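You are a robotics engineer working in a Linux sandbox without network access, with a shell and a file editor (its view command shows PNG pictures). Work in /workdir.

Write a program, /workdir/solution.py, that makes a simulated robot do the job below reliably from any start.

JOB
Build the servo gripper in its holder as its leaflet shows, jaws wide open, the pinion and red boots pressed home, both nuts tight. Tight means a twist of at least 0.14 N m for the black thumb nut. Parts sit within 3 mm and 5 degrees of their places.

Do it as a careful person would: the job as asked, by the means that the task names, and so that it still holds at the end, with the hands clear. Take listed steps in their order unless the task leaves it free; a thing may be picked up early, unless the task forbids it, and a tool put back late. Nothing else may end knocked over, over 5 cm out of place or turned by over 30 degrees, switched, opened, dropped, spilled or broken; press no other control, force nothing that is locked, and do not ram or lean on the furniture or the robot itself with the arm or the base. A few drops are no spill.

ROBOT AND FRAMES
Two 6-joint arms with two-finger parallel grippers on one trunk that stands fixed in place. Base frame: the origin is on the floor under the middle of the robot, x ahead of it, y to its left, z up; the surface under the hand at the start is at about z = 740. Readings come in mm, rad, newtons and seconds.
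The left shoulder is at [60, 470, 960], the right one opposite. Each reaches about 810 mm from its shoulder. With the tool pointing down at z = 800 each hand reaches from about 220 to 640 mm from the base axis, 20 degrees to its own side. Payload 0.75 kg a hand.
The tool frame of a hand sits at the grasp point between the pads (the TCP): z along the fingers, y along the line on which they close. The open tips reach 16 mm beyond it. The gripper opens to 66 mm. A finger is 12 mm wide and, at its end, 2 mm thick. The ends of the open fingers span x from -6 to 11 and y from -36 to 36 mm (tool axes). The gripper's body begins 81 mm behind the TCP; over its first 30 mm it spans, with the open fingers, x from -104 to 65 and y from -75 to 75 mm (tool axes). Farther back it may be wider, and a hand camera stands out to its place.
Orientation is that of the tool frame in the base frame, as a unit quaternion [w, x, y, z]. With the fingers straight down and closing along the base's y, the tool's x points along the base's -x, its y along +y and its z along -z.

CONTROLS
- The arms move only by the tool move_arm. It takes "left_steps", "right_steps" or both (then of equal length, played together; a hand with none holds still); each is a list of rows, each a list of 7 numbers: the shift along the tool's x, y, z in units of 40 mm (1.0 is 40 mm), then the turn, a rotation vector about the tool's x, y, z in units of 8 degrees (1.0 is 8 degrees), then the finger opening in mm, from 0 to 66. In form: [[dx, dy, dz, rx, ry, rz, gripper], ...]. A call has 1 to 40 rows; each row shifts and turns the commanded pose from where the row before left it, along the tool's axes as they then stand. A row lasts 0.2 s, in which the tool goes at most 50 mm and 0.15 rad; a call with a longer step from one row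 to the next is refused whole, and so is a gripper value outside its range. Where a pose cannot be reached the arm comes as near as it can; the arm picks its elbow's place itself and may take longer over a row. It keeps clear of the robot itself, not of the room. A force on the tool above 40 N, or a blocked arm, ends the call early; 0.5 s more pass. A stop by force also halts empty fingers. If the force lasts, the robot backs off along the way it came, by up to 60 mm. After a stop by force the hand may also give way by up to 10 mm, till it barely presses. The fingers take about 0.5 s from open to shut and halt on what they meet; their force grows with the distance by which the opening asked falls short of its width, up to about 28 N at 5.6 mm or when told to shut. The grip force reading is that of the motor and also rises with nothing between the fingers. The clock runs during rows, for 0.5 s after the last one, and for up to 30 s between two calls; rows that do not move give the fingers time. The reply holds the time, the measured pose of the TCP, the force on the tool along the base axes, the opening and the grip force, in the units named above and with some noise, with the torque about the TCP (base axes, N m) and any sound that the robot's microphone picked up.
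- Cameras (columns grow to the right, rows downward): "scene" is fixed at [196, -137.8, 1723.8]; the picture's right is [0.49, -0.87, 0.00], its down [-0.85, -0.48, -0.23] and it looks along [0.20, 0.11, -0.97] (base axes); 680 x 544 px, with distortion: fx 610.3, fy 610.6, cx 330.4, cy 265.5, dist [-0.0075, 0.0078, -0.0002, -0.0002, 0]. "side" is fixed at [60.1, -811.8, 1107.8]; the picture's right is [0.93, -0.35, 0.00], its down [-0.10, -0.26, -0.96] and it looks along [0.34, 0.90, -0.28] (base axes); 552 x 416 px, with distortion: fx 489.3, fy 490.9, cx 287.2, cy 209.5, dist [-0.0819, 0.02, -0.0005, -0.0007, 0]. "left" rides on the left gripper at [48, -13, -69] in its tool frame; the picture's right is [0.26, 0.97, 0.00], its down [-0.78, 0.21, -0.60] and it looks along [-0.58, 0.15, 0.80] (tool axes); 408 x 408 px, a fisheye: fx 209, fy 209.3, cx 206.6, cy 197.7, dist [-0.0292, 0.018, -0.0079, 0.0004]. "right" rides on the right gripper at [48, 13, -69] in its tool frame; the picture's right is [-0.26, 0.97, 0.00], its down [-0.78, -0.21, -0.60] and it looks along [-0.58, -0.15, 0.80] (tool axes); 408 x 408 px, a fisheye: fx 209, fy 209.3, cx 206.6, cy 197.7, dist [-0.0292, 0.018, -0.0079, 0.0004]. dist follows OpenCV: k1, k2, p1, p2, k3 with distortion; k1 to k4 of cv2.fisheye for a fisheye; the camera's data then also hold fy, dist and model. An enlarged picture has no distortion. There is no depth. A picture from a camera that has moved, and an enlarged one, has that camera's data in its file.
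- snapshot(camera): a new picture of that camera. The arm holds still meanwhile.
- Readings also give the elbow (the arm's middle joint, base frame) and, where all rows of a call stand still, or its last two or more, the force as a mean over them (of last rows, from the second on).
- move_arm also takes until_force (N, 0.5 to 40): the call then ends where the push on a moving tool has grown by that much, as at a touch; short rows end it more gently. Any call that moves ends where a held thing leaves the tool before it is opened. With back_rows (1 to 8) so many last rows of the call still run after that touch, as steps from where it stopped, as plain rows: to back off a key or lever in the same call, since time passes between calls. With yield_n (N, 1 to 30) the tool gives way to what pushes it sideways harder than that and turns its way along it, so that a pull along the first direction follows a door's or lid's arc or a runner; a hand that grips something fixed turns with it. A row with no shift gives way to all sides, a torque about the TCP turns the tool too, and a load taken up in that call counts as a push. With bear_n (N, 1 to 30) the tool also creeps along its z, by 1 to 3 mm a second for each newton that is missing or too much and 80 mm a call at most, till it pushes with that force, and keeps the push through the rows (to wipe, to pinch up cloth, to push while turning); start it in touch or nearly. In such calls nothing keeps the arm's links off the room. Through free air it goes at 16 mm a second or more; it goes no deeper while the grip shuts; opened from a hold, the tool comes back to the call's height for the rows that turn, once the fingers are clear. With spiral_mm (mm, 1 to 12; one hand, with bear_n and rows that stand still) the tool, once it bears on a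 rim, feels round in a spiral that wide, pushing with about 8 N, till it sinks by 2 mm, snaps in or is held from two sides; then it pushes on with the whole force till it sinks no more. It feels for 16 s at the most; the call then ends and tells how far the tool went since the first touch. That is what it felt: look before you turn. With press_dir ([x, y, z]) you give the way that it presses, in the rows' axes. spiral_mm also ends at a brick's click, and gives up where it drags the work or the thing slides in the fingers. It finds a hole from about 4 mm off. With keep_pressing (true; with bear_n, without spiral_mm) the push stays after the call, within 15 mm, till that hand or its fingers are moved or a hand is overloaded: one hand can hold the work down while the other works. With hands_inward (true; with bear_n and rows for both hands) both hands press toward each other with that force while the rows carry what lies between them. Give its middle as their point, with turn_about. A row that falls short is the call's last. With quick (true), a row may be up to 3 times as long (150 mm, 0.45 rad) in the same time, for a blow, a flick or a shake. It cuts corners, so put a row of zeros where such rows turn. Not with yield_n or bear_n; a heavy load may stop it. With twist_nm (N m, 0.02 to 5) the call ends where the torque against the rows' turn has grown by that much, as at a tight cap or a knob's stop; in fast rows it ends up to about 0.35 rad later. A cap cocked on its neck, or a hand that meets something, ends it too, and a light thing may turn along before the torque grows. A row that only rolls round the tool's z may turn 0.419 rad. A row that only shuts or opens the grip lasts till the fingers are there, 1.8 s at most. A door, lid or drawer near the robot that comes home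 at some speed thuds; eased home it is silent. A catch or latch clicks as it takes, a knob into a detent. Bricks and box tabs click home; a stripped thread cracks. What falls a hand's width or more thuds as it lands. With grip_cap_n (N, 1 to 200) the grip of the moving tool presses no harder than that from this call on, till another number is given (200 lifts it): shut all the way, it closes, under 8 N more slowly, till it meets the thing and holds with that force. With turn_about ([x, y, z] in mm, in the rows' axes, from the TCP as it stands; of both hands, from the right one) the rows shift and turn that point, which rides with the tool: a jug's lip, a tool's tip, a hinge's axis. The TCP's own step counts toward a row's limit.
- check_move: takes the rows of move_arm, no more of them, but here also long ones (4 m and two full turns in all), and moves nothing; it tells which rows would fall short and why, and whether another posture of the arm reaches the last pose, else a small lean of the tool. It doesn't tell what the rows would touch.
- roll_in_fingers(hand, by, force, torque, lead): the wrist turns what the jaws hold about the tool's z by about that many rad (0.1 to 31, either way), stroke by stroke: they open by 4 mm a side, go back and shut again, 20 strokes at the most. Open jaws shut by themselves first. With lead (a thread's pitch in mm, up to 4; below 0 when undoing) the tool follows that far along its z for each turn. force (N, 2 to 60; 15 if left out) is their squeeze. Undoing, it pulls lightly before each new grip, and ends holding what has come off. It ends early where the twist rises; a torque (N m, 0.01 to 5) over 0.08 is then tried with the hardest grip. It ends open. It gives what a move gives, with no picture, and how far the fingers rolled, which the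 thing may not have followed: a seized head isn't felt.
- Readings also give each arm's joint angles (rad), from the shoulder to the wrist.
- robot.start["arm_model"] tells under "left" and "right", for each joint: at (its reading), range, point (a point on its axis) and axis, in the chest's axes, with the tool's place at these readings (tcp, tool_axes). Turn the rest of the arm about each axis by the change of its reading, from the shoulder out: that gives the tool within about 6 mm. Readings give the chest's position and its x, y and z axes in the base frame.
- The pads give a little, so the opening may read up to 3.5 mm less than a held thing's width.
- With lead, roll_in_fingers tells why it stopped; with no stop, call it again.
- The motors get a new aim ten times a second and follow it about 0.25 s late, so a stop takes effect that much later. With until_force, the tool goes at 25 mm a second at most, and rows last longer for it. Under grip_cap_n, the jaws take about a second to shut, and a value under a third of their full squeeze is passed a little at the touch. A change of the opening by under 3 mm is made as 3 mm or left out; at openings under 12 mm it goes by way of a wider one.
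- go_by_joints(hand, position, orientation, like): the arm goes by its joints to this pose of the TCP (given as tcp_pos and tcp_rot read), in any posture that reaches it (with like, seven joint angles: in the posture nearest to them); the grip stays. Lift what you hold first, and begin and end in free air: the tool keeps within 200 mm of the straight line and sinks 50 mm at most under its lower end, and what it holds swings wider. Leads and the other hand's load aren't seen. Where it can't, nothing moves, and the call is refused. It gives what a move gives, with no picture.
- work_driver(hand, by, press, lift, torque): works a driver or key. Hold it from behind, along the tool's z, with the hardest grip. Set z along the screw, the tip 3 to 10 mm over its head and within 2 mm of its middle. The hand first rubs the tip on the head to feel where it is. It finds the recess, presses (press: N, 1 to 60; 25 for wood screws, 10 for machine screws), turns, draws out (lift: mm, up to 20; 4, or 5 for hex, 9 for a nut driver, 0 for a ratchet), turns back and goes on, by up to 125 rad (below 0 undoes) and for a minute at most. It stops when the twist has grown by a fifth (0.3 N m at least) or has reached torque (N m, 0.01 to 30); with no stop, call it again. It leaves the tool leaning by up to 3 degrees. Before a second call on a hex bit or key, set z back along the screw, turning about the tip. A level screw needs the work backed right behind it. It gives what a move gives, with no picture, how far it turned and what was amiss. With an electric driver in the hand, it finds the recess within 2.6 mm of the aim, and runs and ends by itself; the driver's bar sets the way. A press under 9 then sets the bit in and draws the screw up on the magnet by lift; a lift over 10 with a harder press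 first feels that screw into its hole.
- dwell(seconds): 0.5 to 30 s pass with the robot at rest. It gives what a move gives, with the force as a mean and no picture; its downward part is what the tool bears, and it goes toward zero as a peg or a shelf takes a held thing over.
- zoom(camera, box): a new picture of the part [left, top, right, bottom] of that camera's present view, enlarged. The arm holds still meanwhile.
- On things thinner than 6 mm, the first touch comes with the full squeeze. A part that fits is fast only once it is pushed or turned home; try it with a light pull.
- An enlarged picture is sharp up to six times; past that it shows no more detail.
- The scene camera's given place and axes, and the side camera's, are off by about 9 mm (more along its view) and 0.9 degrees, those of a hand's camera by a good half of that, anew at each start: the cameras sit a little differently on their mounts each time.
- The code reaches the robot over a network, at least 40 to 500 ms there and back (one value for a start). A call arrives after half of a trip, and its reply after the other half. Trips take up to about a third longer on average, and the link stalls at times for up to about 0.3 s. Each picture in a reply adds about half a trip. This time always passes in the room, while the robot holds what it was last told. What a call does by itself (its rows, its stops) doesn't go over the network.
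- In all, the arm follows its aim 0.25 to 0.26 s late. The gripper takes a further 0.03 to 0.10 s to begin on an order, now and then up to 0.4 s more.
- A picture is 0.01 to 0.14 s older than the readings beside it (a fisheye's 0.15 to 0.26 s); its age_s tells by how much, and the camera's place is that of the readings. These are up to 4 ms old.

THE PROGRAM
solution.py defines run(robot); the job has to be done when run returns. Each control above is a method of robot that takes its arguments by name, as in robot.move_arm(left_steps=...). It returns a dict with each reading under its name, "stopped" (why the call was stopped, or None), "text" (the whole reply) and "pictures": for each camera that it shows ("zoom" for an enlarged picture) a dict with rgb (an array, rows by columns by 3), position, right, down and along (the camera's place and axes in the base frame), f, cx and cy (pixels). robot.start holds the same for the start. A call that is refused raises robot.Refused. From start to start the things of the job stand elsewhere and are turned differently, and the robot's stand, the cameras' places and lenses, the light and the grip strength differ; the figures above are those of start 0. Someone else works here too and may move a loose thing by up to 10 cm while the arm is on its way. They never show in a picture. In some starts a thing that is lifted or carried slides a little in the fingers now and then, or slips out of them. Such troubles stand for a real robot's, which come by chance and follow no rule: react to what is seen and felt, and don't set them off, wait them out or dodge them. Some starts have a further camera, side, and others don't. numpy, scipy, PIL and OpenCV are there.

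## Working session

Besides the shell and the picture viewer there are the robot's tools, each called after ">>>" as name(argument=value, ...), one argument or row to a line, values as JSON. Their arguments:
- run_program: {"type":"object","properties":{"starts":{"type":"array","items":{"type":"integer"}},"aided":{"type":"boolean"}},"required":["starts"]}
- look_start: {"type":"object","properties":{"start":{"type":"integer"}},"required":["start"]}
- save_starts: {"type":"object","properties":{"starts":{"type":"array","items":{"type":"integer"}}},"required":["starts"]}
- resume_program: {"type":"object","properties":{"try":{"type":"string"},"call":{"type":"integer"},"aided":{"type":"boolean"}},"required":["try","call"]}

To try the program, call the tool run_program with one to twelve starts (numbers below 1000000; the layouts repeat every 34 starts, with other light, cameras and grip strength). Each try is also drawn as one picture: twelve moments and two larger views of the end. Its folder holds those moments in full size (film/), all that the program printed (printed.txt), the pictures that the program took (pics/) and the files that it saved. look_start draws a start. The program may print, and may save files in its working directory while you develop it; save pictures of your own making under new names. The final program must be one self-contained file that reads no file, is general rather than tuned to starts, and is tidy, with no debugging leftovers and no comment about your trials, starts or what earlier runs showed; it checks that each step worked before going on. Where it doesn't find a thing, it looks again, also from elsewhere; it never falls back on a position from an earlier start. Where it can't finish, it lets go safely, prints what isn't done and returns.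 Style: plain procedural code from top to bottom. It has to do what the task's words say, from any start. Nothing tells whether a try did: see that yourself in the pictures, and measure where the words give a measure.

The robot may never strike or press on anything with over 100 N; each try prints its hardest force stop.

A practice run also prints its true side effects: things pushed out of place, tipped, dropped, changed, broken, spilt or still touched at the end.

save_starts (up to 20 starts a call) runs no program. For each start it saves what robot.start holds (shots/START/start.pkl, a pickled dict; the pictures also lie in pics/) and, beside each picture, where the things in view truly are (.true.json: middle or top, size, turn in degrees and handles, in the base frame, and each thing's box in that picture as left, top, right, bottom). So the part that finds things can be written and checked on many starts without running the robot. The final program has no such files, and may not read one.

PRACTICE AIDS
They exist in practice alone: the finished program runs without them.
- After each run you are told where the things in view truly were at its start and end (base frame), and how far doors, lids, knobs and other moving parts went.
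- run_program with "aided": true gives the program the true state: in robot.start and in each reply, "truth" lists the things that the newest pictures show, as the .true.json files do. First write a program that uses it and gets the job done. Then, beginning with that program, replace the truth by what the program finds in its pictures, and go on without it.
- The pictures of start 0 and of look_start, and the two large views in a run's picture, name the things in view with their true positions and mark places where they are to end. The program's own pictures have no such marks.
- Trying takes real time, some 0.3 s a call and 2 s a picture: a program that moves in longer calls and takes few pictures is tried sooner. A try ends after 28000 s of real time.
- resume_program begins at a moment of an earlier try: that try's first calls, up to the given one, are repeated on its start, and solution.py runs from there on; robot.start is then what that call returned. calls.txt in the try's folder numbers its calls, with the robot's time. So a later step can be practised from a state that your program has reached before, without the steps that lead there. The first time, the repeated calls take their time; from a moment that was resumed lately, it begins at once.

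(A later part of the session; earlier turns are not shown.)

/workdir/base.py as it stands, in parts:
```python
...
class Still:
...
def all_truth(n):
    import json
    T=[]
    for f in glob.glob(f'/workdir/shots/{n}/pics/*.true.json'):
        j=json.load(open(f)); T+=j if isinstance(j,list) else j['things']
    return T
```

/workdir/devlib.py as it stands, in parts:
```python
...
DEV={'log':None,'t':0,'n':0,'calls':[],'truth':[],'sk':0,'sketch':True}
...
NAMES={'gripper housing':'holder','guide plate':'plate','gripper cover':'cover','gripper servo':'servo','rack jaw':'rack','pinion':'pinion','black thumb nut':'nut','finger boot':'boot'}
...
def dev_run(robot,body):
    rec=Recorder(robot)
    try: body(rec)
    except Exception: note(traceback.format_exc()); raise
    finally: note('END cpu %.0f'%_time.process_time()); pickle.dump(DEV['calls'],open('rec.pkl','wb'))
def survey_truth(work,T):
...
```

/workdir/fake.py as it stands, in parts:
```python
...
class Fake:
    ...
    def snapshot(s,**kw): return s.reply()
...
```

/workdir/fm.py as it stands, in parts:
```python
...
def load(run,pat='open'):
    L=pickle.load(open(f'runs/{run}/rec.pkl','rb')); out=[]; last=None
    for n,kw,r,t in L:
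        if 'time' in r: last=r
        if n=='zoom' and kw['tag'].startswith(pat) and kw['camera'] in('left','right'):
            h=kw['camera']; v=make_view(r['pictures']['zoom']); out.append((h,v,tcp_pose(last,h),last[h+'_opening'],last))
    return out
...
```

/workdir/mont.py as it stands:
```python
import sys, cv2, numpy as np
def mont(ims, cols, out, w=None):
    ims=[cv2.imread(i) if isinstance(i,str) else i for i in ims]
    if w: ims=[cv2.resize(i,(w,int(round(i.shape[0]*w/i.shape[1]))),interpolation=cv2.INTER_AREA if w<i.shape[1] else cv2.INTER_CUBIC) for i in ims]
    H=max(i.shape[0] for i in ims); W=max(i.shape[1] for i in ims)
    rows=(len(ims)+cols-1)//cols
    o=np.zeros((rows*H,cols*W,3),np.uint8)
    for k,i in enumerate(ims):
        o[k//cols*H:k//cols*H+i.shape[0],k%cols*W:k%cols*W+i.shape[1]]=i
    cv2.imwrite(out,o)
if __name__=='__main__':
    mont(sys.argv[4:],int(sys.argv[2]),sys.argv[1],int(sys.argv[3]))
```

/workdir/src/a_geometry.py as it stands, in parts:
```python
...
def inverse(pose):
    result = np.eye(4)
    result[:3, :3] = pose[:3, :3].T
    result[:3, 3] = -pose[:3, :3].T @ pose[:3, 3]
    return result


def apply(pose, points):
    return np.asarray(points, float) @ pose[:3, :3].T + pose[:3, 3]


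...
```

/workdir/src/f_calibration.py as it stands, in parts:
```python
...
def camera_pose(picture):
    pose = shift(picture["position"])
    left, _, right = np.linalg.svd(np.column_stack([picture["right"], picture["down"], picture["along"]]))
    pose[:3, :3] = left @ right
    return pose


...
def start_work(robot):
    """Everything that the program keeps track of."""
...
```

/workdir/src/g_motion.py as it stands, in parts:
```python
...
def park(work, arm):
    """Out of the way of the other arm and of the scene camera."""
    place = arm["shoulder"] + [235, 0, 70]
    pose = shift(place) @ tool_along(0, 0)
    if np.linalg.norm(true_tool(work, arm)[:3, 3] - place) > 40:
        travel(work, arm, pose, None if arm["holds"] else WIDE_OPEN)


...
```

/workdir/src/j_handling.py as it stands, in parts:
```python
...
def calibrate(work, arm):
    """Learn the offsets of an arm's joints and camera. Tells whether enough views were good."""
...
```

```bash
cd /workdir; cat devlib.py base.py fake.py; echo ------; cat runs/013_start2/solution.py; echo -----; cat solution.py; echo ----; cat runs/014_start14/log.txt | cut -c1-260 | head -60; ls runs/014_start14 runs/014_start14/pics | head -70
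```

```text
# development helpers, exec'd into the program's namespace
import pickle,os,json,sys,traceback,time as _time
DEV={'log':None,'t':0,'n':0,'calls':[],'truth':[],'sk':0,'sketch':True}
np.set_printoptions(suppress=True,linewidth=200,precision=2)
NAMES={'gripper housing':'holder','guide plate':'plate','gripper cover':'cover','gripper servo':'servo','rack jaw':'rack','pinion':'pinion','black thumb nut':'nut','finger boot':'boot'}
def note(*a):
    import re
    s=re.sub(r'\[ ','[',re.sub(' +',' ',' '.join(str(x) for x in a)))
    print('%d %.0f %s'%(DEV['n'],DEV['t'],s),file=DEV['log'] or sys.stdout,flush=True)
def six(T):
    x=to_six(T); x[3:]/=DEG; return x.round(1)
def describe(g):
    T=g['pose']; return 'at %s z %s x %s'%(apply(T,TIP).round(),T[:3,2].round(2),T[:3,0].round(2))
def true_pose(n,ce,yaw):
    T=shift(ce[0],ce[1],740)@turn_z(yaw*DEG)
    if n=='rack': T=T@shift(25.5,-6.4,0)
    if n=='boot': T=T@shift(0,0,9.4)@turn_y(-np.pi/2)@shift(0,0,-12)
    return T
def draw(view,bodies,screens=(),scale=1,col=(255,255,0),im=None):
    if im is None: im=cv2.resize((255*(view['rgb'][...,::-1]/255)**.7).astype(np.uint8),None,fx=scale,fy=scale,interpolation=cv2.INTER_CUBIC)
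    e=seen_edges(view,bodies,screens,most=1000) if bodies else []
    if len(e):
        px,n=edge_pixels(view,e)
        for u in px: cv2.circle(im,tuple(int(x) for x in np.round(((u+.5)*scale-.5)*16)),9,col,-1,cv2.LINE_AA,4)
    return im
def sketch(view,tag,bodies=(),screens=()):
    if not DEV['sketch']: return
    os.makedirs('dbg',exist_ok=True); im=draw(view,bodies,screens,1.25); DEV['sk']+=1
    cv2.putText(im,'%d %s'%(DEV['n'],tag),(3,14),0,.5,(255,255,255),1); cv2.imwrite('dbg/%04d_%03d_%s.jpg'%(DEV['n'],DEV['sk']%1000,tag.replace(' ','_')),im)
def truth(kind):
    return [(t['centre'],t['yaw'],t['tilt'],t['foot_top_z']) for t in DEV['truth'] if NAMES.get(t['name'])==kind]
def peek(work,tag,point=None,size=45):
    """pictures for my own eyes"""
    p=apply(holder_pose(work),[0,0,65]) if point is None else point
    for cam in('side',):
        if cam in work['lenses']: sketch(take_view(work,cam,p+size*np.vstack([np.eye(3),-np.eye(3)]),0),'peek '+tag)
class Recorder:
    def __init__(s,robot): s.r=robot; s.start=robot.start; s.Refused=robot.Refused; DEV['truth']=robot.start.get('truth',[]); DEV['log']=open('log.txt','w'); DEV['calls'].append(('start',{},s.slim(robot.start)))
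    def slim(s,r): return dict(r,pictures={k:{a:b for a,b in p.items() if a!='rgb'} for k,p in (r.get('pictures') or {}).items()})
    def __getattr__(s,name):
        def call(**kw):
            r=getattr(s.r,name)(**kw); DEV['n']+=1; DEV['t']=r.get('time',DEV['t']); DEV['truth']=r.get('truth',DEV['truth'])
            DEV['calls'].append((name,kw,s.slim(r))); DEV['last']=r
            extra=[l for l in r['text'].split('\n') if not l.startswith(('left_','right_','chest','time','left joints','right joints'))] if 'time' in r else []
            if extra: note('TEXT',' / '.join(extra)[:260])
            return r
        return call
def checkpoint(work,tag):
    note('CHECKPOINT',tag,'cpu %.0f'%_time.process_time()); pickle.dump({k:v for k,v in work.items() if k!='robot'},open('state_%d.pkl'%DEV['n'],'wb'))
def dev_run(robot,body):
    rec=Recorder(robot)
    try: body(rec)
    except Exception: note(traceback.format_exc()); raise
    finally: note('END cpu %.0f'%_time.process_time()); pickle.dump(DEV['calls'],open('rec.pkl','wb'))
def survey_truth(work,T):
    t=[t for t in T if t['name']=='gripper housing'][0]
    work['estimate'][:4]=[*t['centre'][:2],740,t['yaw']*DEG]; work['doubt'][:4,:4]=np.diag([16,16,16,.0005])
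    seen=set()
    for t in T:
        k=NAMES.get(t['name']); key=(k,tuple(t['centre']))
        if k and k!='holder' and key not in seen: seen.add(key); work['parts'].append(dict(kind=k,state='loose',pose=true_pose(k,t['centre'],t['yaw'])))
    hx,hy=work['estimate'][:2]
    a=np.array([[hx+168,y,740] for y in(hy-260,hy+260)]+[[hx+256,y,z] for y in(hy-260,hy+260) for z in(740,1010)])
    work['fixtures']=[(make_shape([{'corners':a,'edges':segment(a[0],a[1])}]),np.eye(4))]
    work['mat']=[(x,y) for x in np.arange(hx-230,hx+150,15) for y in np.arange(hy-200,hy+230,15)]
if 'mat_room' not in globals():
  def mat_room(work,x,y):
    hx,hy=work['estimate'][:2]; return min(x-hx+240,hx+160-x,y-hy+220,hy+230-y)
import os
os.environ.setdefault('OMP_NUM_THREADS','1'); os.environ.setdefault('OPENBLAS_NUM_THREADS','1')
import pickle,sys,glob,re
import numpy as np
for f in sorted(glob.glob('/workdir/src/*.py'))+['/workdir/devlib.py']: exec(compile(open(f).read(),f,'exec'))
from mont import mont
DEV['sketch']=False
class Still:
    def __init__(s,n): s.start=pickle.load(open(f'/workdir/shots/{n}/start.pkl','rb'))
def all_truth(n):
    import json
    T=[]
    for f in glob.glob(f'/workdir/shots/{n}/pics/*.true.json'):
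        j=json.load(open(f)); T+=j if isinstance(j,list) else j['things']
    return T
# dry run against a kinematic stand-in, to catch slips of the pen before a real try
from base import *
import base,sys
class Fake:
    class Refused(Exception): pass
    def __init__(s,n):
        s.start=Still(n).start; s.T=all_truth(n); s.start['truth']=s.T; w=start_work(s); s.arms=w['arms']; s.t=0; s.lens=w['lenses']
        s.q={h:a['joints'].copy() for h,a in s.arms.items()}; s.cmd={h:tool_pose(a,a['joints']) for h,a in s.arms.items()}; s.g={h:66. for h in HANDS}
    def reply(s):
        r=dict(time=s.t,stopped=None,text='time',truth=s.T,pictures={})
        for h,a in s.arms.items():
            T=tool_pose(a,s.q[h]); v=to_six(T)[3:]; an=np.linalg.norm(v)
            r.update({h+'_tcp_pos':T[:3,3],h+'_tcp_rot':[np.cos(an/2),*(unit(v)*np.sin(an/2))],h+'_joint angles':np.insert(s.q[h],2,0),h+'_opening':s.g[h],h+'_wrist_force':[0,0,0],h+'_torque':[0,0,0],h+'_grasp_force':0})
        return r
    def move_arm(s,**kw):
        for h,a in s.arms.items():
            for row in kw.get(h+'_steps',[]):
                st=np.array(row[:6])*[40,40,40,8*DEG,8*DEG,8*DEG]
                assert np.linalg.norm(st[:3])<=50 and (np.linalg.norm(st[3:])<=.15 or np.linalg.norm(st[3:5])<1e-6),st
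                s.cmd[h]=s.cmd[h]@from_six(st); q=joints_for(a,s.cmd[h]); s.t+=.2
                if q is None: print('UNREACHABLE'); continue
                q=s.q[h]+wrap(q-s.q[h]); 
                if np.any(q<a['limits'][:,0]) or np.any(q>a['limits'][:,1]): print('LIMIT',q)
                d=q-s.q[h]; s.q[h]=s.q[h]+np.sign(d)*np.maximum(abs(d)-FRICTION_BAND,0)
                s.g[h]=max(row[6],getattr(s,'width',0))
        s.t+=.7; return s.reply()
    def snapshot(s,**kw): return s.reply()
    dwell=snapshot
    def zoom(s,camera,box):
        T=tool_pose(s.arms[camera],s.q[camera])@s.arms[camera]['mount'] if camera in HANDS else s.lens[camera]['pose']
        assert box[2]>box[0] and box[3]>box[1]
        return dict(text='',pictures={'zoom':dict(rgb=np.zeros((408,408,3),np.uint8),position=T[:3,3],right=T[:3,0],down=T[:3,1],along=T[:3,2],f=200,cx=204,cy=204)})
if __name__=='__main__':
    import solution
    F=Fake(int(sys.argv[1]))
    base.locate=lambda *a,**k: dict(motion=np.eye(4),six=np.zeros(6),found=1,count=100,information=np.eye(6))
    base.sketch=lambda *a,**k: None
    op=base.pick_up
    def pk(work,arm,part,grasp): F.width=grasp['width']-1; return op(work,arm,part,grasp)
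    base.pick_up=pk
    os.makedirs('/tmp/fake',exist_ok=True); os.chdir('/tmp/fake'); solution.run(F)
------
import sys; sys.path.insert(0,'/workdir')
from base import *
def run(robot): dev_run(robot,body)
def body(robot):
    DEV['sketch']=True
    work=start_work(robot)
    for a in work['arms'].values(): park(work,a)
    r=robot.snapshot(camera='scene')
    survey_truth(work,r['truth']+robot.start['truth'])
    for a in work['arms'].values(): calibrate(work,a)
    checkpoint(work,'calibrated')
    for kind,seat in SEATS[:3]:
        part=[p for p in work['parts'] if p['kind']==kind and p['state']=='loose'][0]
        arm=fetch(work,part,seat)
        if arm is None: return
        seat=bring_over(work,arm,seat)
        checkpoint(work,'over '+kind)
        ok=lower_in(work,arm,seat); peek(work,'lowered')
        if kind=='pinion':
            for f in (8,14,20,26,32):
                press_down(work,arm,[f],arm['in hand'][:3,3]); note('pressed',f,six(from_six(seat_miss(work, arm, seat))), arm["force"])
            look_in_hand(work,arm,2,3); peek(work,'pressed')
        let_go(work,arm); part.update(state='built',seat=seat); peek(work,'let go')
        look_at_housing(work,arm['hand'])
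        robot.snapshot(camera='side'); note('truth',truth(kind),truth('holder'))
        checkpoint(work,'done '+kind)
        if not ok: return
-----
import sys; sys.path.insert(0,'/workdir')
from base import *
def run(robot): dev_run(robot,body)
def touch(work,arm,p,lean,flip,opening=0):
    hd=np.arctan2(*(p-arm['shoulder'])[1::-1])+(.5 if flip else 0)
    for l in range(lean,70,5):
        T=shift(p)@tool_along(hd,l*DEG,flip)@shift(-TIP)
        if posture_cost(arm,T)<4: break
    else: return
    travel(work,arm,lifted(T,25),opening); sink(work,arm,T,(14,6,0,-5,-9))
    pts=apply(true_tool(work,arm),[[-.9,0,16],[9.3,0,16]])
    note('TOUCH',arm['hand'],l,flip,opening,'corners over surface',(pts[:,2]-p[2]).round(1),'abs',pts[:,2].min().round(1),arm['force'])
    ease_off(work,arm)
def body(robot):
    DEV['sketch']=False
    work=start_work(robot)
    for a in work['arms'].values(): park(work,a)
    r=robot.snapshot(camera='scene')
    survey_truth(work,r['truth']+robot.start['truth'])
    for a in work['arms'].values(): calibrate(work,a)
    checkpoint(work,'calibrated')
    for arm in list(work['arms'].values())[::-1]:
        make_room(work,arm)
        H=holder_pose(work)
        for lean,flip in((10,0),(45,0),(25,1)): touch(work,arm,apply(H,[22*arm['way'],-35,45]),lean,flip)
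        spots=sorted((-clearance(obstacles(work),np.array([[x,y,745.]]),60)+.05*np.hypot(x-330,y+100*arm['way']),x,y) for x,y in work['mat'])
        p=np.array([*spots[0][1:],table_height(work)])
        for lean,flip,o in((5,0,0),(5,0,40),(35,0,0)): touch(work,arm,p,lean,flip,o)
----
4 8 cal miss [-0.1 2.2 10.8] [2. 16. -6. -3. -4. 3.]
5 8 refine left found 0.56 n 191 surprise 9.7 [-10.1 0.2 6.1 0.5 0.1 -1.2]
6 8 refine left found 0.57 n 740 surprise 3.5 [-1.7 8.5 -6.7 1.4 0.8 1.1]
7 11 cal miss [-0.5 -1.5 -2.2] [2. -16. 6. -3. -4. -3.]
8 11 refine left found 0.49 n 680 surprise 16.2 [0.1 2.7 1. 0.2 -0. -0.2]
9 15 cal miss [-2.5 0.4 -3.5] [2. -16. 6. -3. -4. -3.]
10 15 refine left found 0.14 n 657 surprise 0.5 [-0.9 0.7 -0.1 0.1 0.3 0.2]
11 19 cal miss [1.4 -0.5 5.5] [-2. 16. -6. 3. 4. 3.]
12 19 refine left found 0.52 n 713 surprise 12.7 [2.6 -0.3 0.6 -0.1 -0.4 0.2]
13 22 cal miss [0.4 1.1 -3.2] [-2. -16. 6. 3. -4. 3.]
14 22 refine left found 0.52 n 692 surprise 13.6 [-0.8 0.8 0. 0.4 -0.2 0.7]
15 26 cal miss [-1.3 -0.6 0.6] [2. -16. 6. -3. -4. 3.]
16 26 refine left found 0.53 n 628 surprise 24.6 [1.7 -0.7 0.3 0.7 -0.3 0.5]
16 26 calibrated left 5 [488.16 91.5 733.33 -1.57] [-0.44 0.07 0.03 1.64 -0.17 -1.88] [1.4 -3.5 -11.6 0.4 -0.5 0.9]
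18 35 cal miss [1.2 4.2 19. ] [2. 16. -6. -3. -4. 3.]
19 35 refine right found 0.70 n 180 surprise 2.9 [-1.5 -4.1 6.6 0. -0.4 -0.1]
20 35 refine right found 0.37 n 701 surprise 15.7 [6.7 8.7 -10.4 5.1 -4.4 3.7]
21 37 cal miss [-1.3 1. -2.6] [-2. -16. 6. 3. -4. 3.]
22 37 refine right found 0.20 n 698 surprise 6.6 [11.6 -11.1 -19. 0.3 -3.2 2.8]
23 42 cal miss [0.9 -1.2 -1.2] [2. -16. 6. 3. -4. 3.]
24 42 refine right found 0.26 n 539 surprise 7.7 [0.6 -27.1 -12. -0.5 -2.2 4. ]
25 46 cal miss [-0.6 1.4 2.5] [2. 16. -6. -3. 4. -3.]
26 46 refine right found 0.37 n 639 surprise 8.3 [1.1 8.1 -0.8 4.3 -3.7 4.8]
27 49 cal miss [-0.8 0.9 -1.2] [2. -16. 6. -3. -4. -3.]
28 49 refine right found 0.33 n 652 surprise 11.5 [-3.3 7.9 9.3 5.3 -3.5 4.3]
29 53 cal miss [1.3 0. -0.2] [-2. -16. 6. 3. -4. -3.]
30 53 refine right found 0.35 n 526 surprise 5.2 [-3.8 -3.3 -0.9 3.5 -2.7 5.3]
30 53 calibrated right 0 [488.16 91.5 733.33 -1.57] [0. 0. 0. 0. 0. 0.] [3.7 2.3 -6.7 0.3 -0.1 0. ]
30 53 CHECKPOINT calibrated cpu 4
32 60 sink 14 [-0.3 1. 0.1] [0.7 -0.4 0.2] [-2. -2. 3.]
33 61 sink 6 [-1.5 -0.3 -1.8] [0.3 -0.1 0.2] [2. 3. 4.]
34 62 sink 0 [1.9 0.2 3.3] [0.7 -0.9 -0.3] [-7. -8. 4.]
35 62 sink -5 [-1.1 -0.5 -0.6] [0.3 -0.2 -0. ] [-0. -2. 5.]
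36 63 sink -9 [-1. -0.9 -2.5] [-0. -0.6 -0. ] [-7. -10. 5.]
36 63 TOUCH right 30 0 0 corners over surface [-4.9 -9.9] abs 768.4 [-7.1 -10.1 5. ]
40 73 sink 14 [1. -0.1 1.1] [0.4 -0.3 -0.2] [-5. -7. 2.]
41 74 sink 6 [-0.4 1.3 0.1] [0.7 -0.2 0.1] [-4. -5. 4.]
42 74 sink 0 [-0.7 -1.2 -3.3] [-0.1 0.2 -0.1] [2. 2. 2.]
43 76 sink -5 [-0.4 0.2 1.6] [0.3 -0.1 0.1] [-0. -1. 3.]
44 76 sink -9 [1.3 0.7 3.6] [0.5 -0.5 -0.1] [-10. -11. 3.]
44 76 TOUCH right 30 1 0 corners over surface [-16. -11.] abs 762.3 [-9.8 -10.8 3.2]
48 86 sink 14 [-1.1 -0.5 -0.6] [-0.3 0.1 0.1] [2. 2. 4.]
49 88 sink 6 [1.2 1.5 2.6] [0.3 -0.6 0.2] [-9. -9. 2.]
50 88 sink 0 [-1.5 -0.1 -0.9] [-0.1 0.1 0.2] [-0. -0. 3.]
51 89 sink -5 [-1.6 -0.1 -4.8] [-0.2 -0.2 0.1] [-11. -11. 11.]
51 89 TOUCH right 5 0 0 corners over surface [-0.8 -1.7] abs 731.7 [-11.3 -10.8 11.2]
55 95 sink 14 [-0.2 0.5 2.2] [-0. 0. -0.1] [0. -0. 4.]
56 96 sink 6 [1.1 -0. 1.2] [0.1 -0.1 -0.1] [-2. -2. 4.]
57 97 sink 0 [0.3 -0.4 -3.1] [0.3 0.3 0.1] [-6. -5. 9.]
58 98 sink -5 [-0.1 -0.5 -8.1] [0.3 0.4 0.6] [-14. -14. 19.]
58 98 TOUCH right 5 0 40 corners over surface [2.5 1.6] abs 735.0 [-13.7 -13.6 18.7]
63 108 sink 14 [1.5 -0.3 1.4] [-1.1 -0.6 0.1] [-2. 2. 4.]
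64 110 sink 6 [0.2 -1.2 -1.7] [-1.3 -0.4 0.2] [-7. 6. 7.]
65 110 sink 0 [-1.8 0. -7.6] [-0.9 0.1 -0.2] [-10. 10. 17.]
65 110 TOUCH left 10 0 0 corners over surface [7.5 5.8] abs 784.1 [-10.3 10.5 16.6]
69 120 sink 14 [0.2 -1. 0.1] [-0.7 -0.4 -0. ] [1. -0. 4.]
70 121 sink 6 [-0.2 -0.3 -3.8] [-0.4 -0.1 -0.3] [-1. 1. 10.]
70 121 TOUCH left 25 1 0 corners over surface [6.8 11.1] abs 785.1 [-0.9 1. 10.1]
74 130 sink 14 [-0.6 -0.8 1.7] [-0.5 0.2 0.3] [-2. 1. 3.]
75 131 sink 6 [0.3 -0.3 -0.9] [-0.2 -0.3 0.3] [-0. 2. 8.]
runs/014_start14:
calls.txt
film
film.png
log.txt
pics
printed.txt
rec.pkl
solution.py
state_30.pkl

runs/014_start14/pics:
000_left.json
000_left.png
000_right.json
000_right.png
000_scene.json
000_scene.png
000_side.json
000_side.png
004_scene.json
004_scene.png
006_zoom.json
006_zoom.png
007_zoom.json
007_zoom.png
010_zoom.json
010_zoom.png
012_zoom.json
012_zoom.png
015_zoom.json
015_zoom.png
017_zoom.json
017_zoom.png
020_zoom.json
020_zoom.png
024_zoom.json
024_zoom.png
025_zoom.json
025_zoom.png
027_zoom.json
027_zoom.png
030_zoom.json
030_zoom.png
032_zoom.json
032_zoom.png
035_zoom.json
035_zoom.png
037_zoom.json
037_zoom.png
```

```bash
cd /workdir; cat > replay.py <<'EOF'
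# feeds a recorded try's replies and pictures back to the code, to work on the estimator offline
from base import *
import base,json
from PIL import Image
class Replay:
    class Refused(Exception): pass
    def __init__(s,run):
        s.calls=pickle.load(open(f'/workdir/runs/{run}/rec.pkl','rb')); s.dir=f'/workdir/runs/{run}/pics'
        s.zooms=sorted(glob.glob(s.dir+'/*_zoom.png')); s.i=0; s.z=0
        s.start=s.calls[0][2]
        for k,p in s.start['pictures'].items(): p['rgb']=np.array(Image.open(f'{s.dir}/000_{k}.png').convert('RGB'))
    def __getattr__(s,name):
        def call(**kw):
            s.i+=1; n,k,r=s.calls[s.i]
            assert n==name,(s.i,n,name)
            if n=='zoom': r['pictures']['zoom']['rgb']=np.array(Image.open(s.zooms[s.z]).convert('RGB')); s.z+=1
            return r
        return call
EOF
cat > t14.py <<'EOF'
from replay import *
R=Replay(sys.argv[1]); os.makedirs('/tmp/rp',exist_ok=True); os.chdir('/tmp/rp'); os.system('rm -rf dbg')
def body(robot):
    DEV['sketch']=True
    work=start_work(robot)
    for a in work['arms'].values(): park(work,a)
    r=robot.snapshot(camera='scene')
    survey_truth(work,r['truth']+robot.start['truth'])
    for a in work['arms'].values(): calibrate(work,a)
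dev_run(R,body)
EOF
python3 t14.py 014_start14; cat /tmp/rp/log.txt | grep -v miss| cut -c1-200; python3 mont.py v/a.png 4 380 /tmp/rp/dbg/*.jpg
```

```text
5 8 refine left found 0.56 n 191 surprise 9.7 [-10.1 0.2 6.1 0.5 0.1 -1.2]
6 8 refine left found 0.57 n 740 surprise 3.5 [-1.7 8.5 -6.7 1.4 0.8 1.1]
8 11 refine left found 0.49 n 680 surprise 16.2 [0.1 2.7 1. 0.2 -0. -0.2]
10 15 refine left found 0.14 n 657 surprise 0.5 [-0.9 0.7 -0.1 0.1 0.3 0.2]
12 19 refine left found 0.52 n 713 surprise 12.7 [2.6 -0.3 0.6 -0.1 -0.4 0.2]
14 22 refine left found 0.52 n 692 surprise 13.6 [-0.8 0.8 0. 0.4 -0.2 0.7]
16 26 refine left found 0.53 n 628 surprise 24.6 [1.7 -0.7 0.3 0.7 -0.3 0.5]
16 26 calibrated left 5 [488.16 91.5 733.33 -1.57] [-0.44 0.07 0.03 1.64 -0.17 -1.88] [1.4 -3.5 -11.6 0.4 -0.5 0.9]
19 35 refine right found 0.70 n 180 surprise 2.9 [-1.5 -4.1 6.6 0. -0.4 -0.1]
20 35 refine right found 0.37 n 701 surprise 15.7 [6.7 8.7 -10.4 5.1 -4.4 3.7]
22 37 refine right found 0.20 n 698 surprise 6.6 [11.6 -11.1 -19. 0.3 -3.2 2.8]
24 42 refine right found 0.26 n 539 surprise 7.7 [0.6 -27.1 -12. -0.5 -2.2 4. ]
26 46 refine right found 0.37 n 639 surprise 8.3 [1.1 8.1 -0.8 4.3 -3.7 4.8]
28 49 refine right found 0.33 n 652 surprise 11.5 [-3.3 7.9 9.3 5.3 -3.5 4.3]
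30 53 refine right found 0.35 n 526 surprise 5.2 [-3.8 -3.3 -0.9 3.5 -2.7 5.3]
30 53 calibrated right 0 [488.16 91.5 733.33 -1.57] [0. 0. 0. 0. 0. 0.] [3.7 2.3 -6.7 0.3 -0.1 0. ]
30 53 END cpu 3
```

View /workdir/v/a.png

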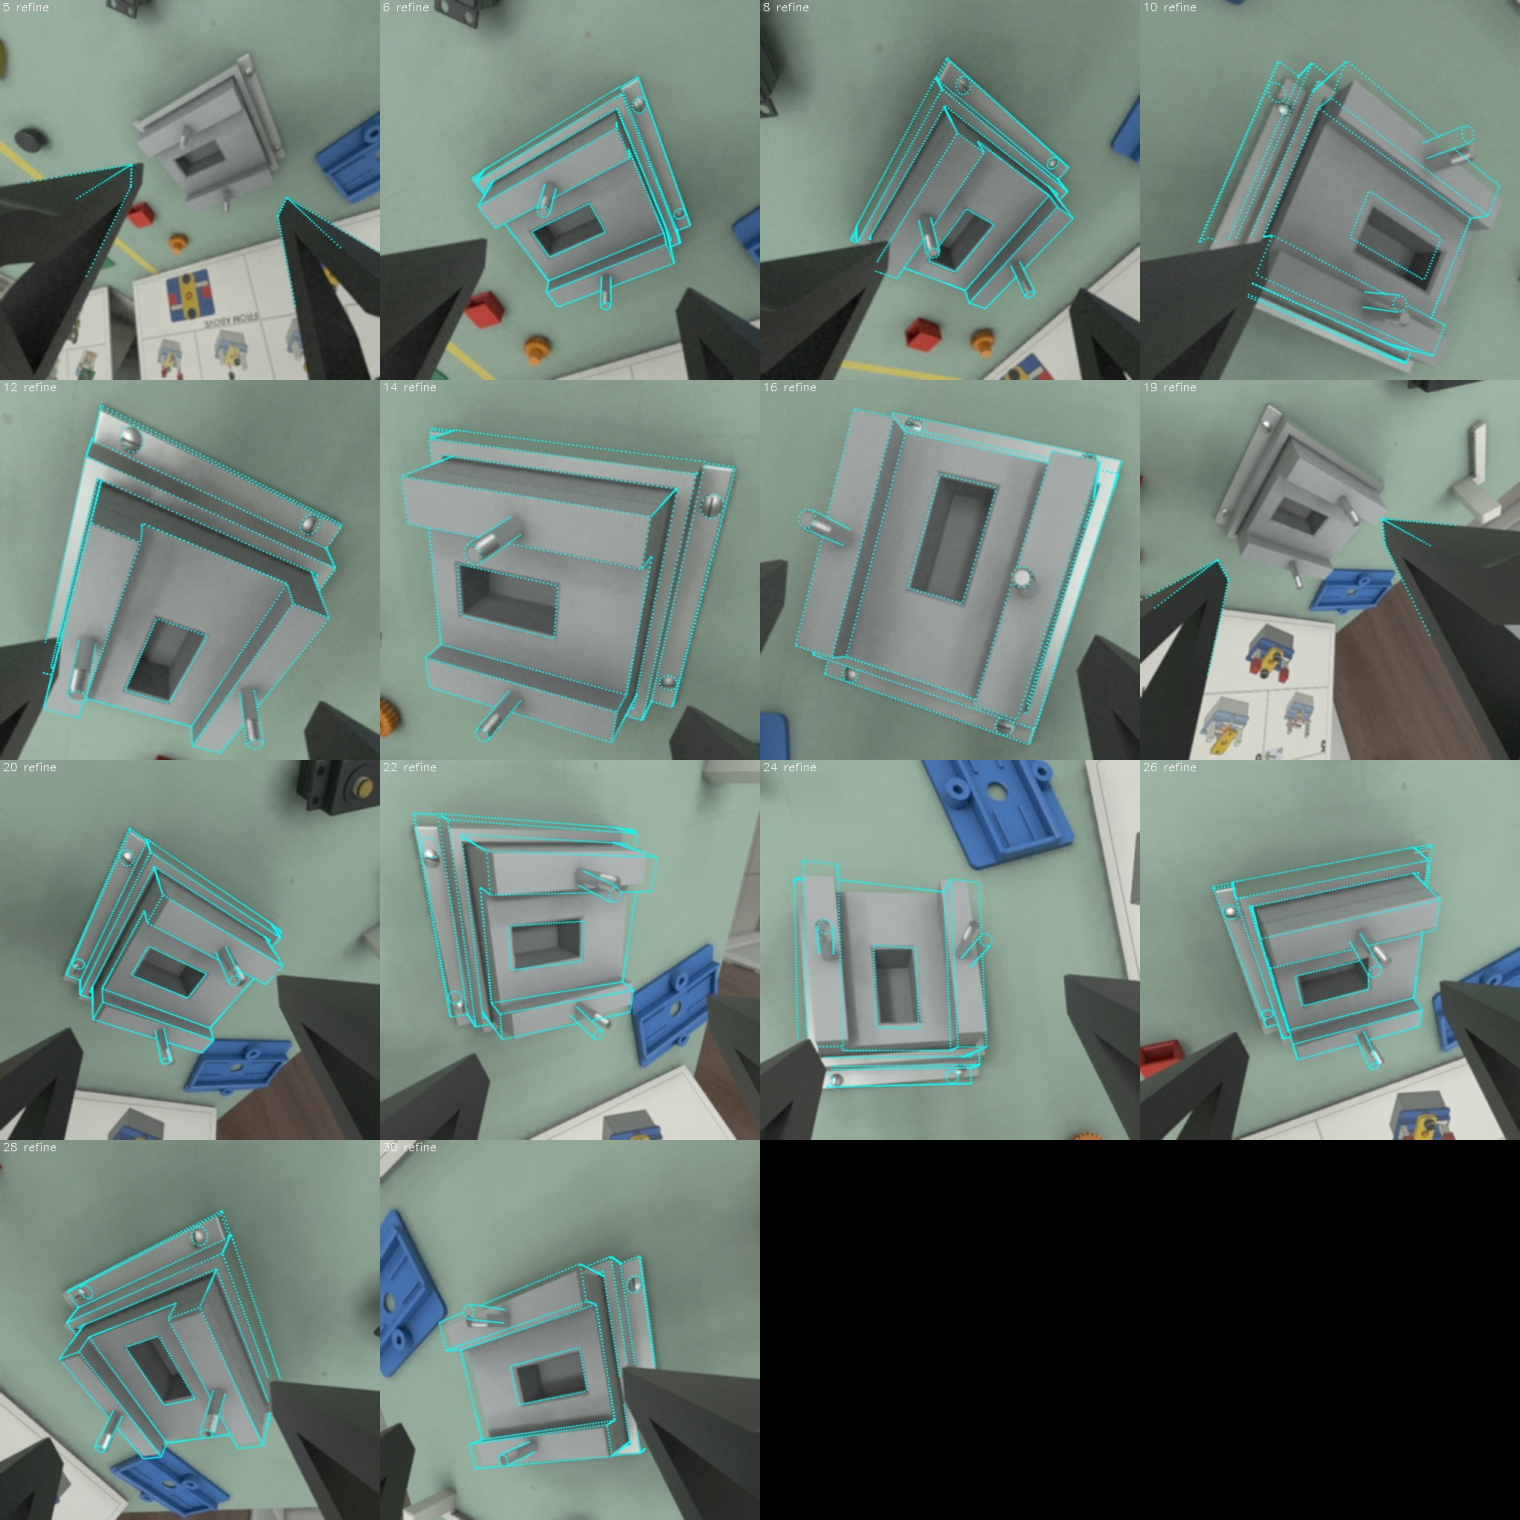

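```bash
cd /workdir; python3 - <<'EOF'
from base import *
for n in range(20):
    s=Still(n).start; T=all_truth(n)
    p=s['pictures']['scene']
    print(n,s['chest position'],sorted(set(t.get('foot_top_z',[0])[0] for t in T if t['name'] in NAMES)),np.round(p['position']),np.round(p['along'],2),round(p['f']),p['rgb'].shape,list(s['pictures']))
print(sorted(set(t['name'] for n in range(20) for t in all_truth(n))))
print({k:v for k,v in p.items() if k!='rgb'})
EOF
python3 mont.py v/a.png 2 760 runs/014_start14/pics/004_scene.png runs/014_start8/pics/004_scene.png runs/014_start2/pics/004_scene.png shots/5/pics/000_scene.png
```

```text
0 [0.1, 0.0, 959.9] [740.0, 744.0] [ 196. -138. 1724.] [ 0.2   0.11 -0.97] 610 (544, 680, 3) ['scene', 'right', 'left', 'side']
1 [0.1, 0.1, 959.9] [740.0] [ -17.  117. 2038.] [ 0.29 -0.1  -0.95] 736 (544, 680, 3) ['scene', 'right', 'left', 'side']
2 [0.1, -0.0, 959.9] [740.0, 744.0] [ 612. -159. 1701.] [-0.27  0.2  -0.94] 492 (544, 680, 3) ['scene', 'right', 'left', 'side']
3 [0.1, -0.1, 959.9] [740.0, 744.0] [ 266. -123. 1694.] [ 0.16  0.23 -0.96] 611 (544, 680, 3) ['scene', 'right', 'left', 'side']
4 [0.1, -0.0, 960.0] [740.0, 744.0] [ 292. -113. 1722.] [ 0.12  0.08 -0.99] 506 (544, 680, 3) ['scene', 'right', 'left', 'side']
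5 [-0.1, 0.0, 960.0] [740.0, 744.0] [ 230.  111. 1718.] [ 0.15 -0.01 -0.99] 516 (544, 680, 3) ['scene', 'right', 'left', 'side']
6 [0.1, -0.1, 959.9] [740.0, 744.0] [ 255.  -60. 1736.] [ 0.12  0.04 -0.99] 542 (544, 680, 3) ['scene', 'right', 'left', 'side']
7 [0.1, -0.1, 960.0] [740.0, 744.0] [ 125. -108. 1707.] [ 0.28  0.03 -0.96] 548 (544, 680, 3) ['scene', 'right', 'left', 'side']
8 [-0.1, -0.1, 960.1] [740.0, 744.0] [ 139. -128. 1697.] [ 0.27  0.16 -0.95] 597 (544, 680, 3) ['scene', 'right', 'left', 'side']
9 [0.0, -0.0, 960.1] [740.0] [  -5. -336. 1983.] [ 0.34  0.2  -0.92] 736 (544, 680, 3) ['scene', 'right', 'left', 'side']
10 [-0.1, 0.2, 960.1] [740.0, 744.0] [  -5.  248. 2000.] [ 0.3  -0.16 -0.94] 736 (544, 680, 3) ['scene', 'right', 'left', 'side']
11 [-0.1, 0.1, 960.0] [740.0, 744.0] [  39.  201. 2045.] [ 0.28 -0.16 -0.95] 736 (544, 680, 3) ['scene', 'right', 'left', 'side']
12 [0.2, 0.0, 960.0] [740.0] [ 100. -224. 2058.] [ 0.2   0.1  -0.97] 736 (544, 680, 3) ['scene', 'right', 'left', 'side']
13 [-0.0, 0.0, 960.0] [740.0, 744.0] [ 225. -281. 1709.] [ 0.14  0.22 -0.97] 614 (544, 680, 3) ['scene', 'right', 'left', 'side']
14 [-0.1, 0.1, 960.0] [740.0, 744.0] [  24.   69. 1700.] [ 0.35  0.05 -0.94] 595 (544, 680, 3) ['scene', 'right', 'left', 'side']
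15 [-0.2, -0.1, 959.9] [740.0, 744.0] [ 236.  -21. 1746.] [ 0.16 -0.09 -0.98] 610 (544, 680, 3) ['scene', 'right', 'left', 'side']
16 [0.2, 0.2, 960.0] [740.0] [ 228. -237. 1686.] [ 0.27  0.18 -0.95] 636 (544, 680, 3) ['scene', 'right', 'left', 'side']
17 [-0.1, 0.1, 960.0] [740.0, 744.0] [ 542. -186. 1643.] [-0.14  0.31 -0.94] 664 (544, 680, 3) ['scene', 'right', 'left', 'side']
18 [-0.0, 0.1, 960.0] [740.0, 744.0] [  45. -247. 2042.] [ 0.29  0.11 -0.95] 736 (544, 680, 3) ['scene', 'right', 'left', 'side']
19 [0.1, 0.2, 959.9] [740.0, 744.0] [ 307.  -68. 1699.] [ 0.18  0.06 -0.98] 582 (544, 680, 3) ['scene', 'right', 'left', 'side']
['battery', 'black thumb nut', 'bumper', 'controller deck', 'finger boot', 'gripper cover', 'gripper housing', 'gripper servo', 'guide plate', 'pinion', 'rack jaw', 'rover chassis', 'rover wheel', 'yellow gear motor']
{'position': array([ 307. ,  -67.8, 1699.3]), 'right': array([ 0.3 , -0.95,  0.  ]), 'down': array([-0.94, -0.3 , -0.19]), 'along': array([ 0.18,  0.06, -0.98]), 'f': 581.9, 'cx': 330.4, 'cy': 265.5, 'fy': 582.1, 'dist': array([-0.01,  0.01, -0.  , -0.  ,  0.  ]), 'model': 'radial', 'age_s': 0.03}
```

View /workdir/v/a.png

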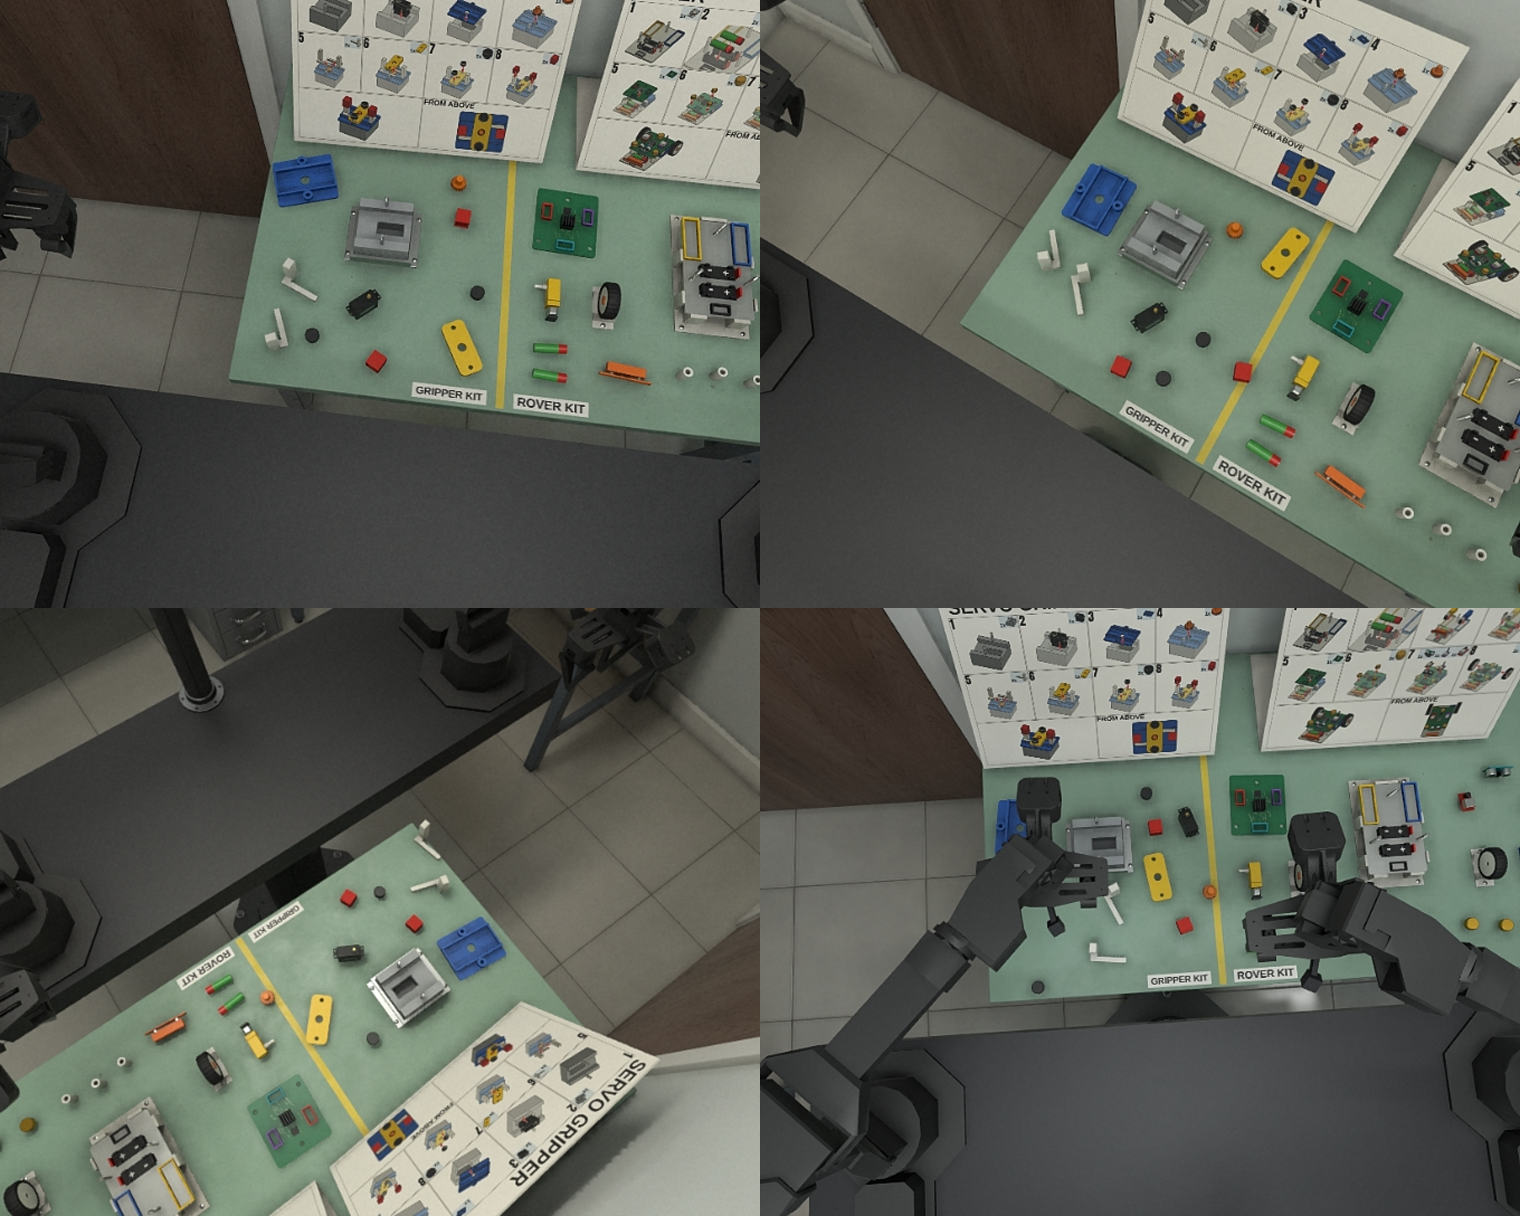

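```bash
cd /workdir; cat > t15.py <<'EOF'
from base import *
import collections
def rect(p,z=748):
    T=inverse(camera_pose(p)); x,y=np.meshgrid(np.arange(150,850,1.),np.arange(-500,450,1.),indexing='ij')
    P=apply(T,np.stack([x,y,0*x+z],-1)); u=P[...,:2]/P[...,2:]*p['f']+[p['cx'],p['cy']]
    return cv2.remap(p['rgb'],u.astype(np.float32),None,cv2.INTER_LINEAR)
S=collections.defaultdict(list)
for n in range(20):
    s=Still(n).start; p=s['pictures']['scene']
    import json
    j=json.load(open(f'shots/{n}/pics/000_scene.true.json')); T=j if isinstance(j,list) else j['things']
    m=rect(p).astype(float)+4
    mat=np.median(m[180:470,100:700].reshape(-1,3),axis=0)
    reg=m[180:470,100:700].reshape(-1,3); g=reg[(reg[:,1]>1.08*reg[:,0])&(reg[:,1]>70)]; mat=np.median(g,axis=0)
    S['matrgb'].append(mat)
    L=np.log(p['rgb']+4.)-np.log(mat); F=np.dstack([L[...,0]-L[...,1],L[...,2]-L[...,1],L.mean(2)])
    for t in T:
        k=NAMES.get(t['name'])
        if not k: continue
        l,tp,r,b=[int(round(v)) for v in t['box']]
        f=F[max(tp,0):b+1,max(l,0):r+1].reshape(-1,3)
        f=f[np.linalg.norm(f*[1,1,.5],axis=1)>.15]
        if len(f)>10: S[k].append(np.median(f,axis=0))
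for k,v in S.items(): print(k,len(v),*[np.percentile(v,q,axis=0).round(2) for q in(3,25,50,75,97)])
EOF
python3 t15.py
```

```text
Traceback (most recent call last):
  File "/workdir/t15.py", line 20, in <module>
    l,tp,r,b=[int(round(v)) for v in t['box']]
                                     ~^^^^^^^
KeyError: 'box'
```

```bash
cd /workdir; python3 -c "
import json;j=json.load(open('shots/3/pics/000_scene.true.json'));print(str(j)[:500])"; sed -i "s/t\['box'\]/t[[a for a in t if 'box' in a or 'pix' in a][0]]/" t15.py; python3 t15.py
```

```text
{'time_s': 0.0, 'things': [{'name': 'gripper servo', 'centre': [372.0, 76.0, 761.0], 'size': [54.0, 20.0, 42.0], 'yaw': -143.0, 'tilt': 0, 'foot_top_z': [740.0, 782.0], 'box': [287, 281, 310, 316]}, {'name': 'guide plate', 'centre': [597.0, -35.0, 746.0], 'size': [100.0, 84.0, 12.0], 'yaw': -62.0, 'tilt': 0, 'foot_top_z': [740.0, 752.0], 'box': [421, 246, 492, 317]}, {'name': 'gripper cover', 'centre': [371.0, 242.0, 744.0], 'size': [36.0, 84.0, 8.0], 'yaw': 56.0, 'tilt': 0, 'foot_top_z': [740.0Traceback (most recent call last):
  File "/workdir/t15.py", line 20, in <module>
    l,tp,r,b=[int(round(v)) for v in t[[a for a in t if 'box' in a or 'pix' in a][0]]]
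                                       ~~~~~~~~~~~~~~~~~~~~~~~~~~~~~~~~~~~~~~~~~~^^^
IndexError: list index out of range
```

```bash
cd /workdir; sed -i "s/if not k: continue/if not k or 'box' not in t: continue/" t15.py; python3 t15.py
```

```text
matrgb 20 [ 98.57 119.14 103.99] [108.25 129.25 110.75] [112.5 135.  116. ] [120.  140.5 122.5] [132.88 158.73 143.  ]
servo 20 [ 0.03 -0.02 -1.21] [ 0.05  0.01 -1.12] [ 0.08  0.03 -1.02] [ 0.12  0.04 -0.85] [ 0.15  0.09 -0.73]
plate 20 [-0.36  0.14 -0.84] [-0.32  0.47 -0.63] [-0.25  0.63 -0.53] [-0.12  0.66 -0.46] [ 0.14  0.69 -0.22]
cover 20 [ 0.23 -1.21 -0.49] [ 0.32 -1.09 -0.14] [ 0.34 -0.94 -0.06] [ 0.35 -0.81 -0.02] [ 0.35 -0.34  0.06]
rack 40 [ 0.12  0.02 -0.32] [0.15 0.05 0.12] [0.16 0.07 0.28] [0.17 0.08 0.4 ] [0.18 0.09 0.44]
pinion 20 [ 0.4  -0.66 -0.4 ] [ 0.59 -0.53 -0.37] [ 0.63 -0.48 -0.33] [ 0.67 -0.34 -0.24] [ 0.71 -0.11 -0.13]
boot 40 [ 0.7  -0.05 -0.69] [ 1.1  -0.03 -0.6 ] [ 1.2  -0.01 -0.55] [ 1.25  0.   -0.49] [ 1.29  0.02 -0.44]
nut 39 [ 0.04  0.02 -1.05] [ 0.08  0.06 -0.95] [ 0.11  0.08 -0.84] [ 0.12  0.09 -0.78] [ 0.15  0.11 -0.53]
holder 16 [ 0.13  0.11 -0.35] [ 0.14  0.11 -0.14] [ 0.14  0.12 -0.08] [ 0.14  0.12 -0.07] [ 0.15  0.14 -0.02]
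```

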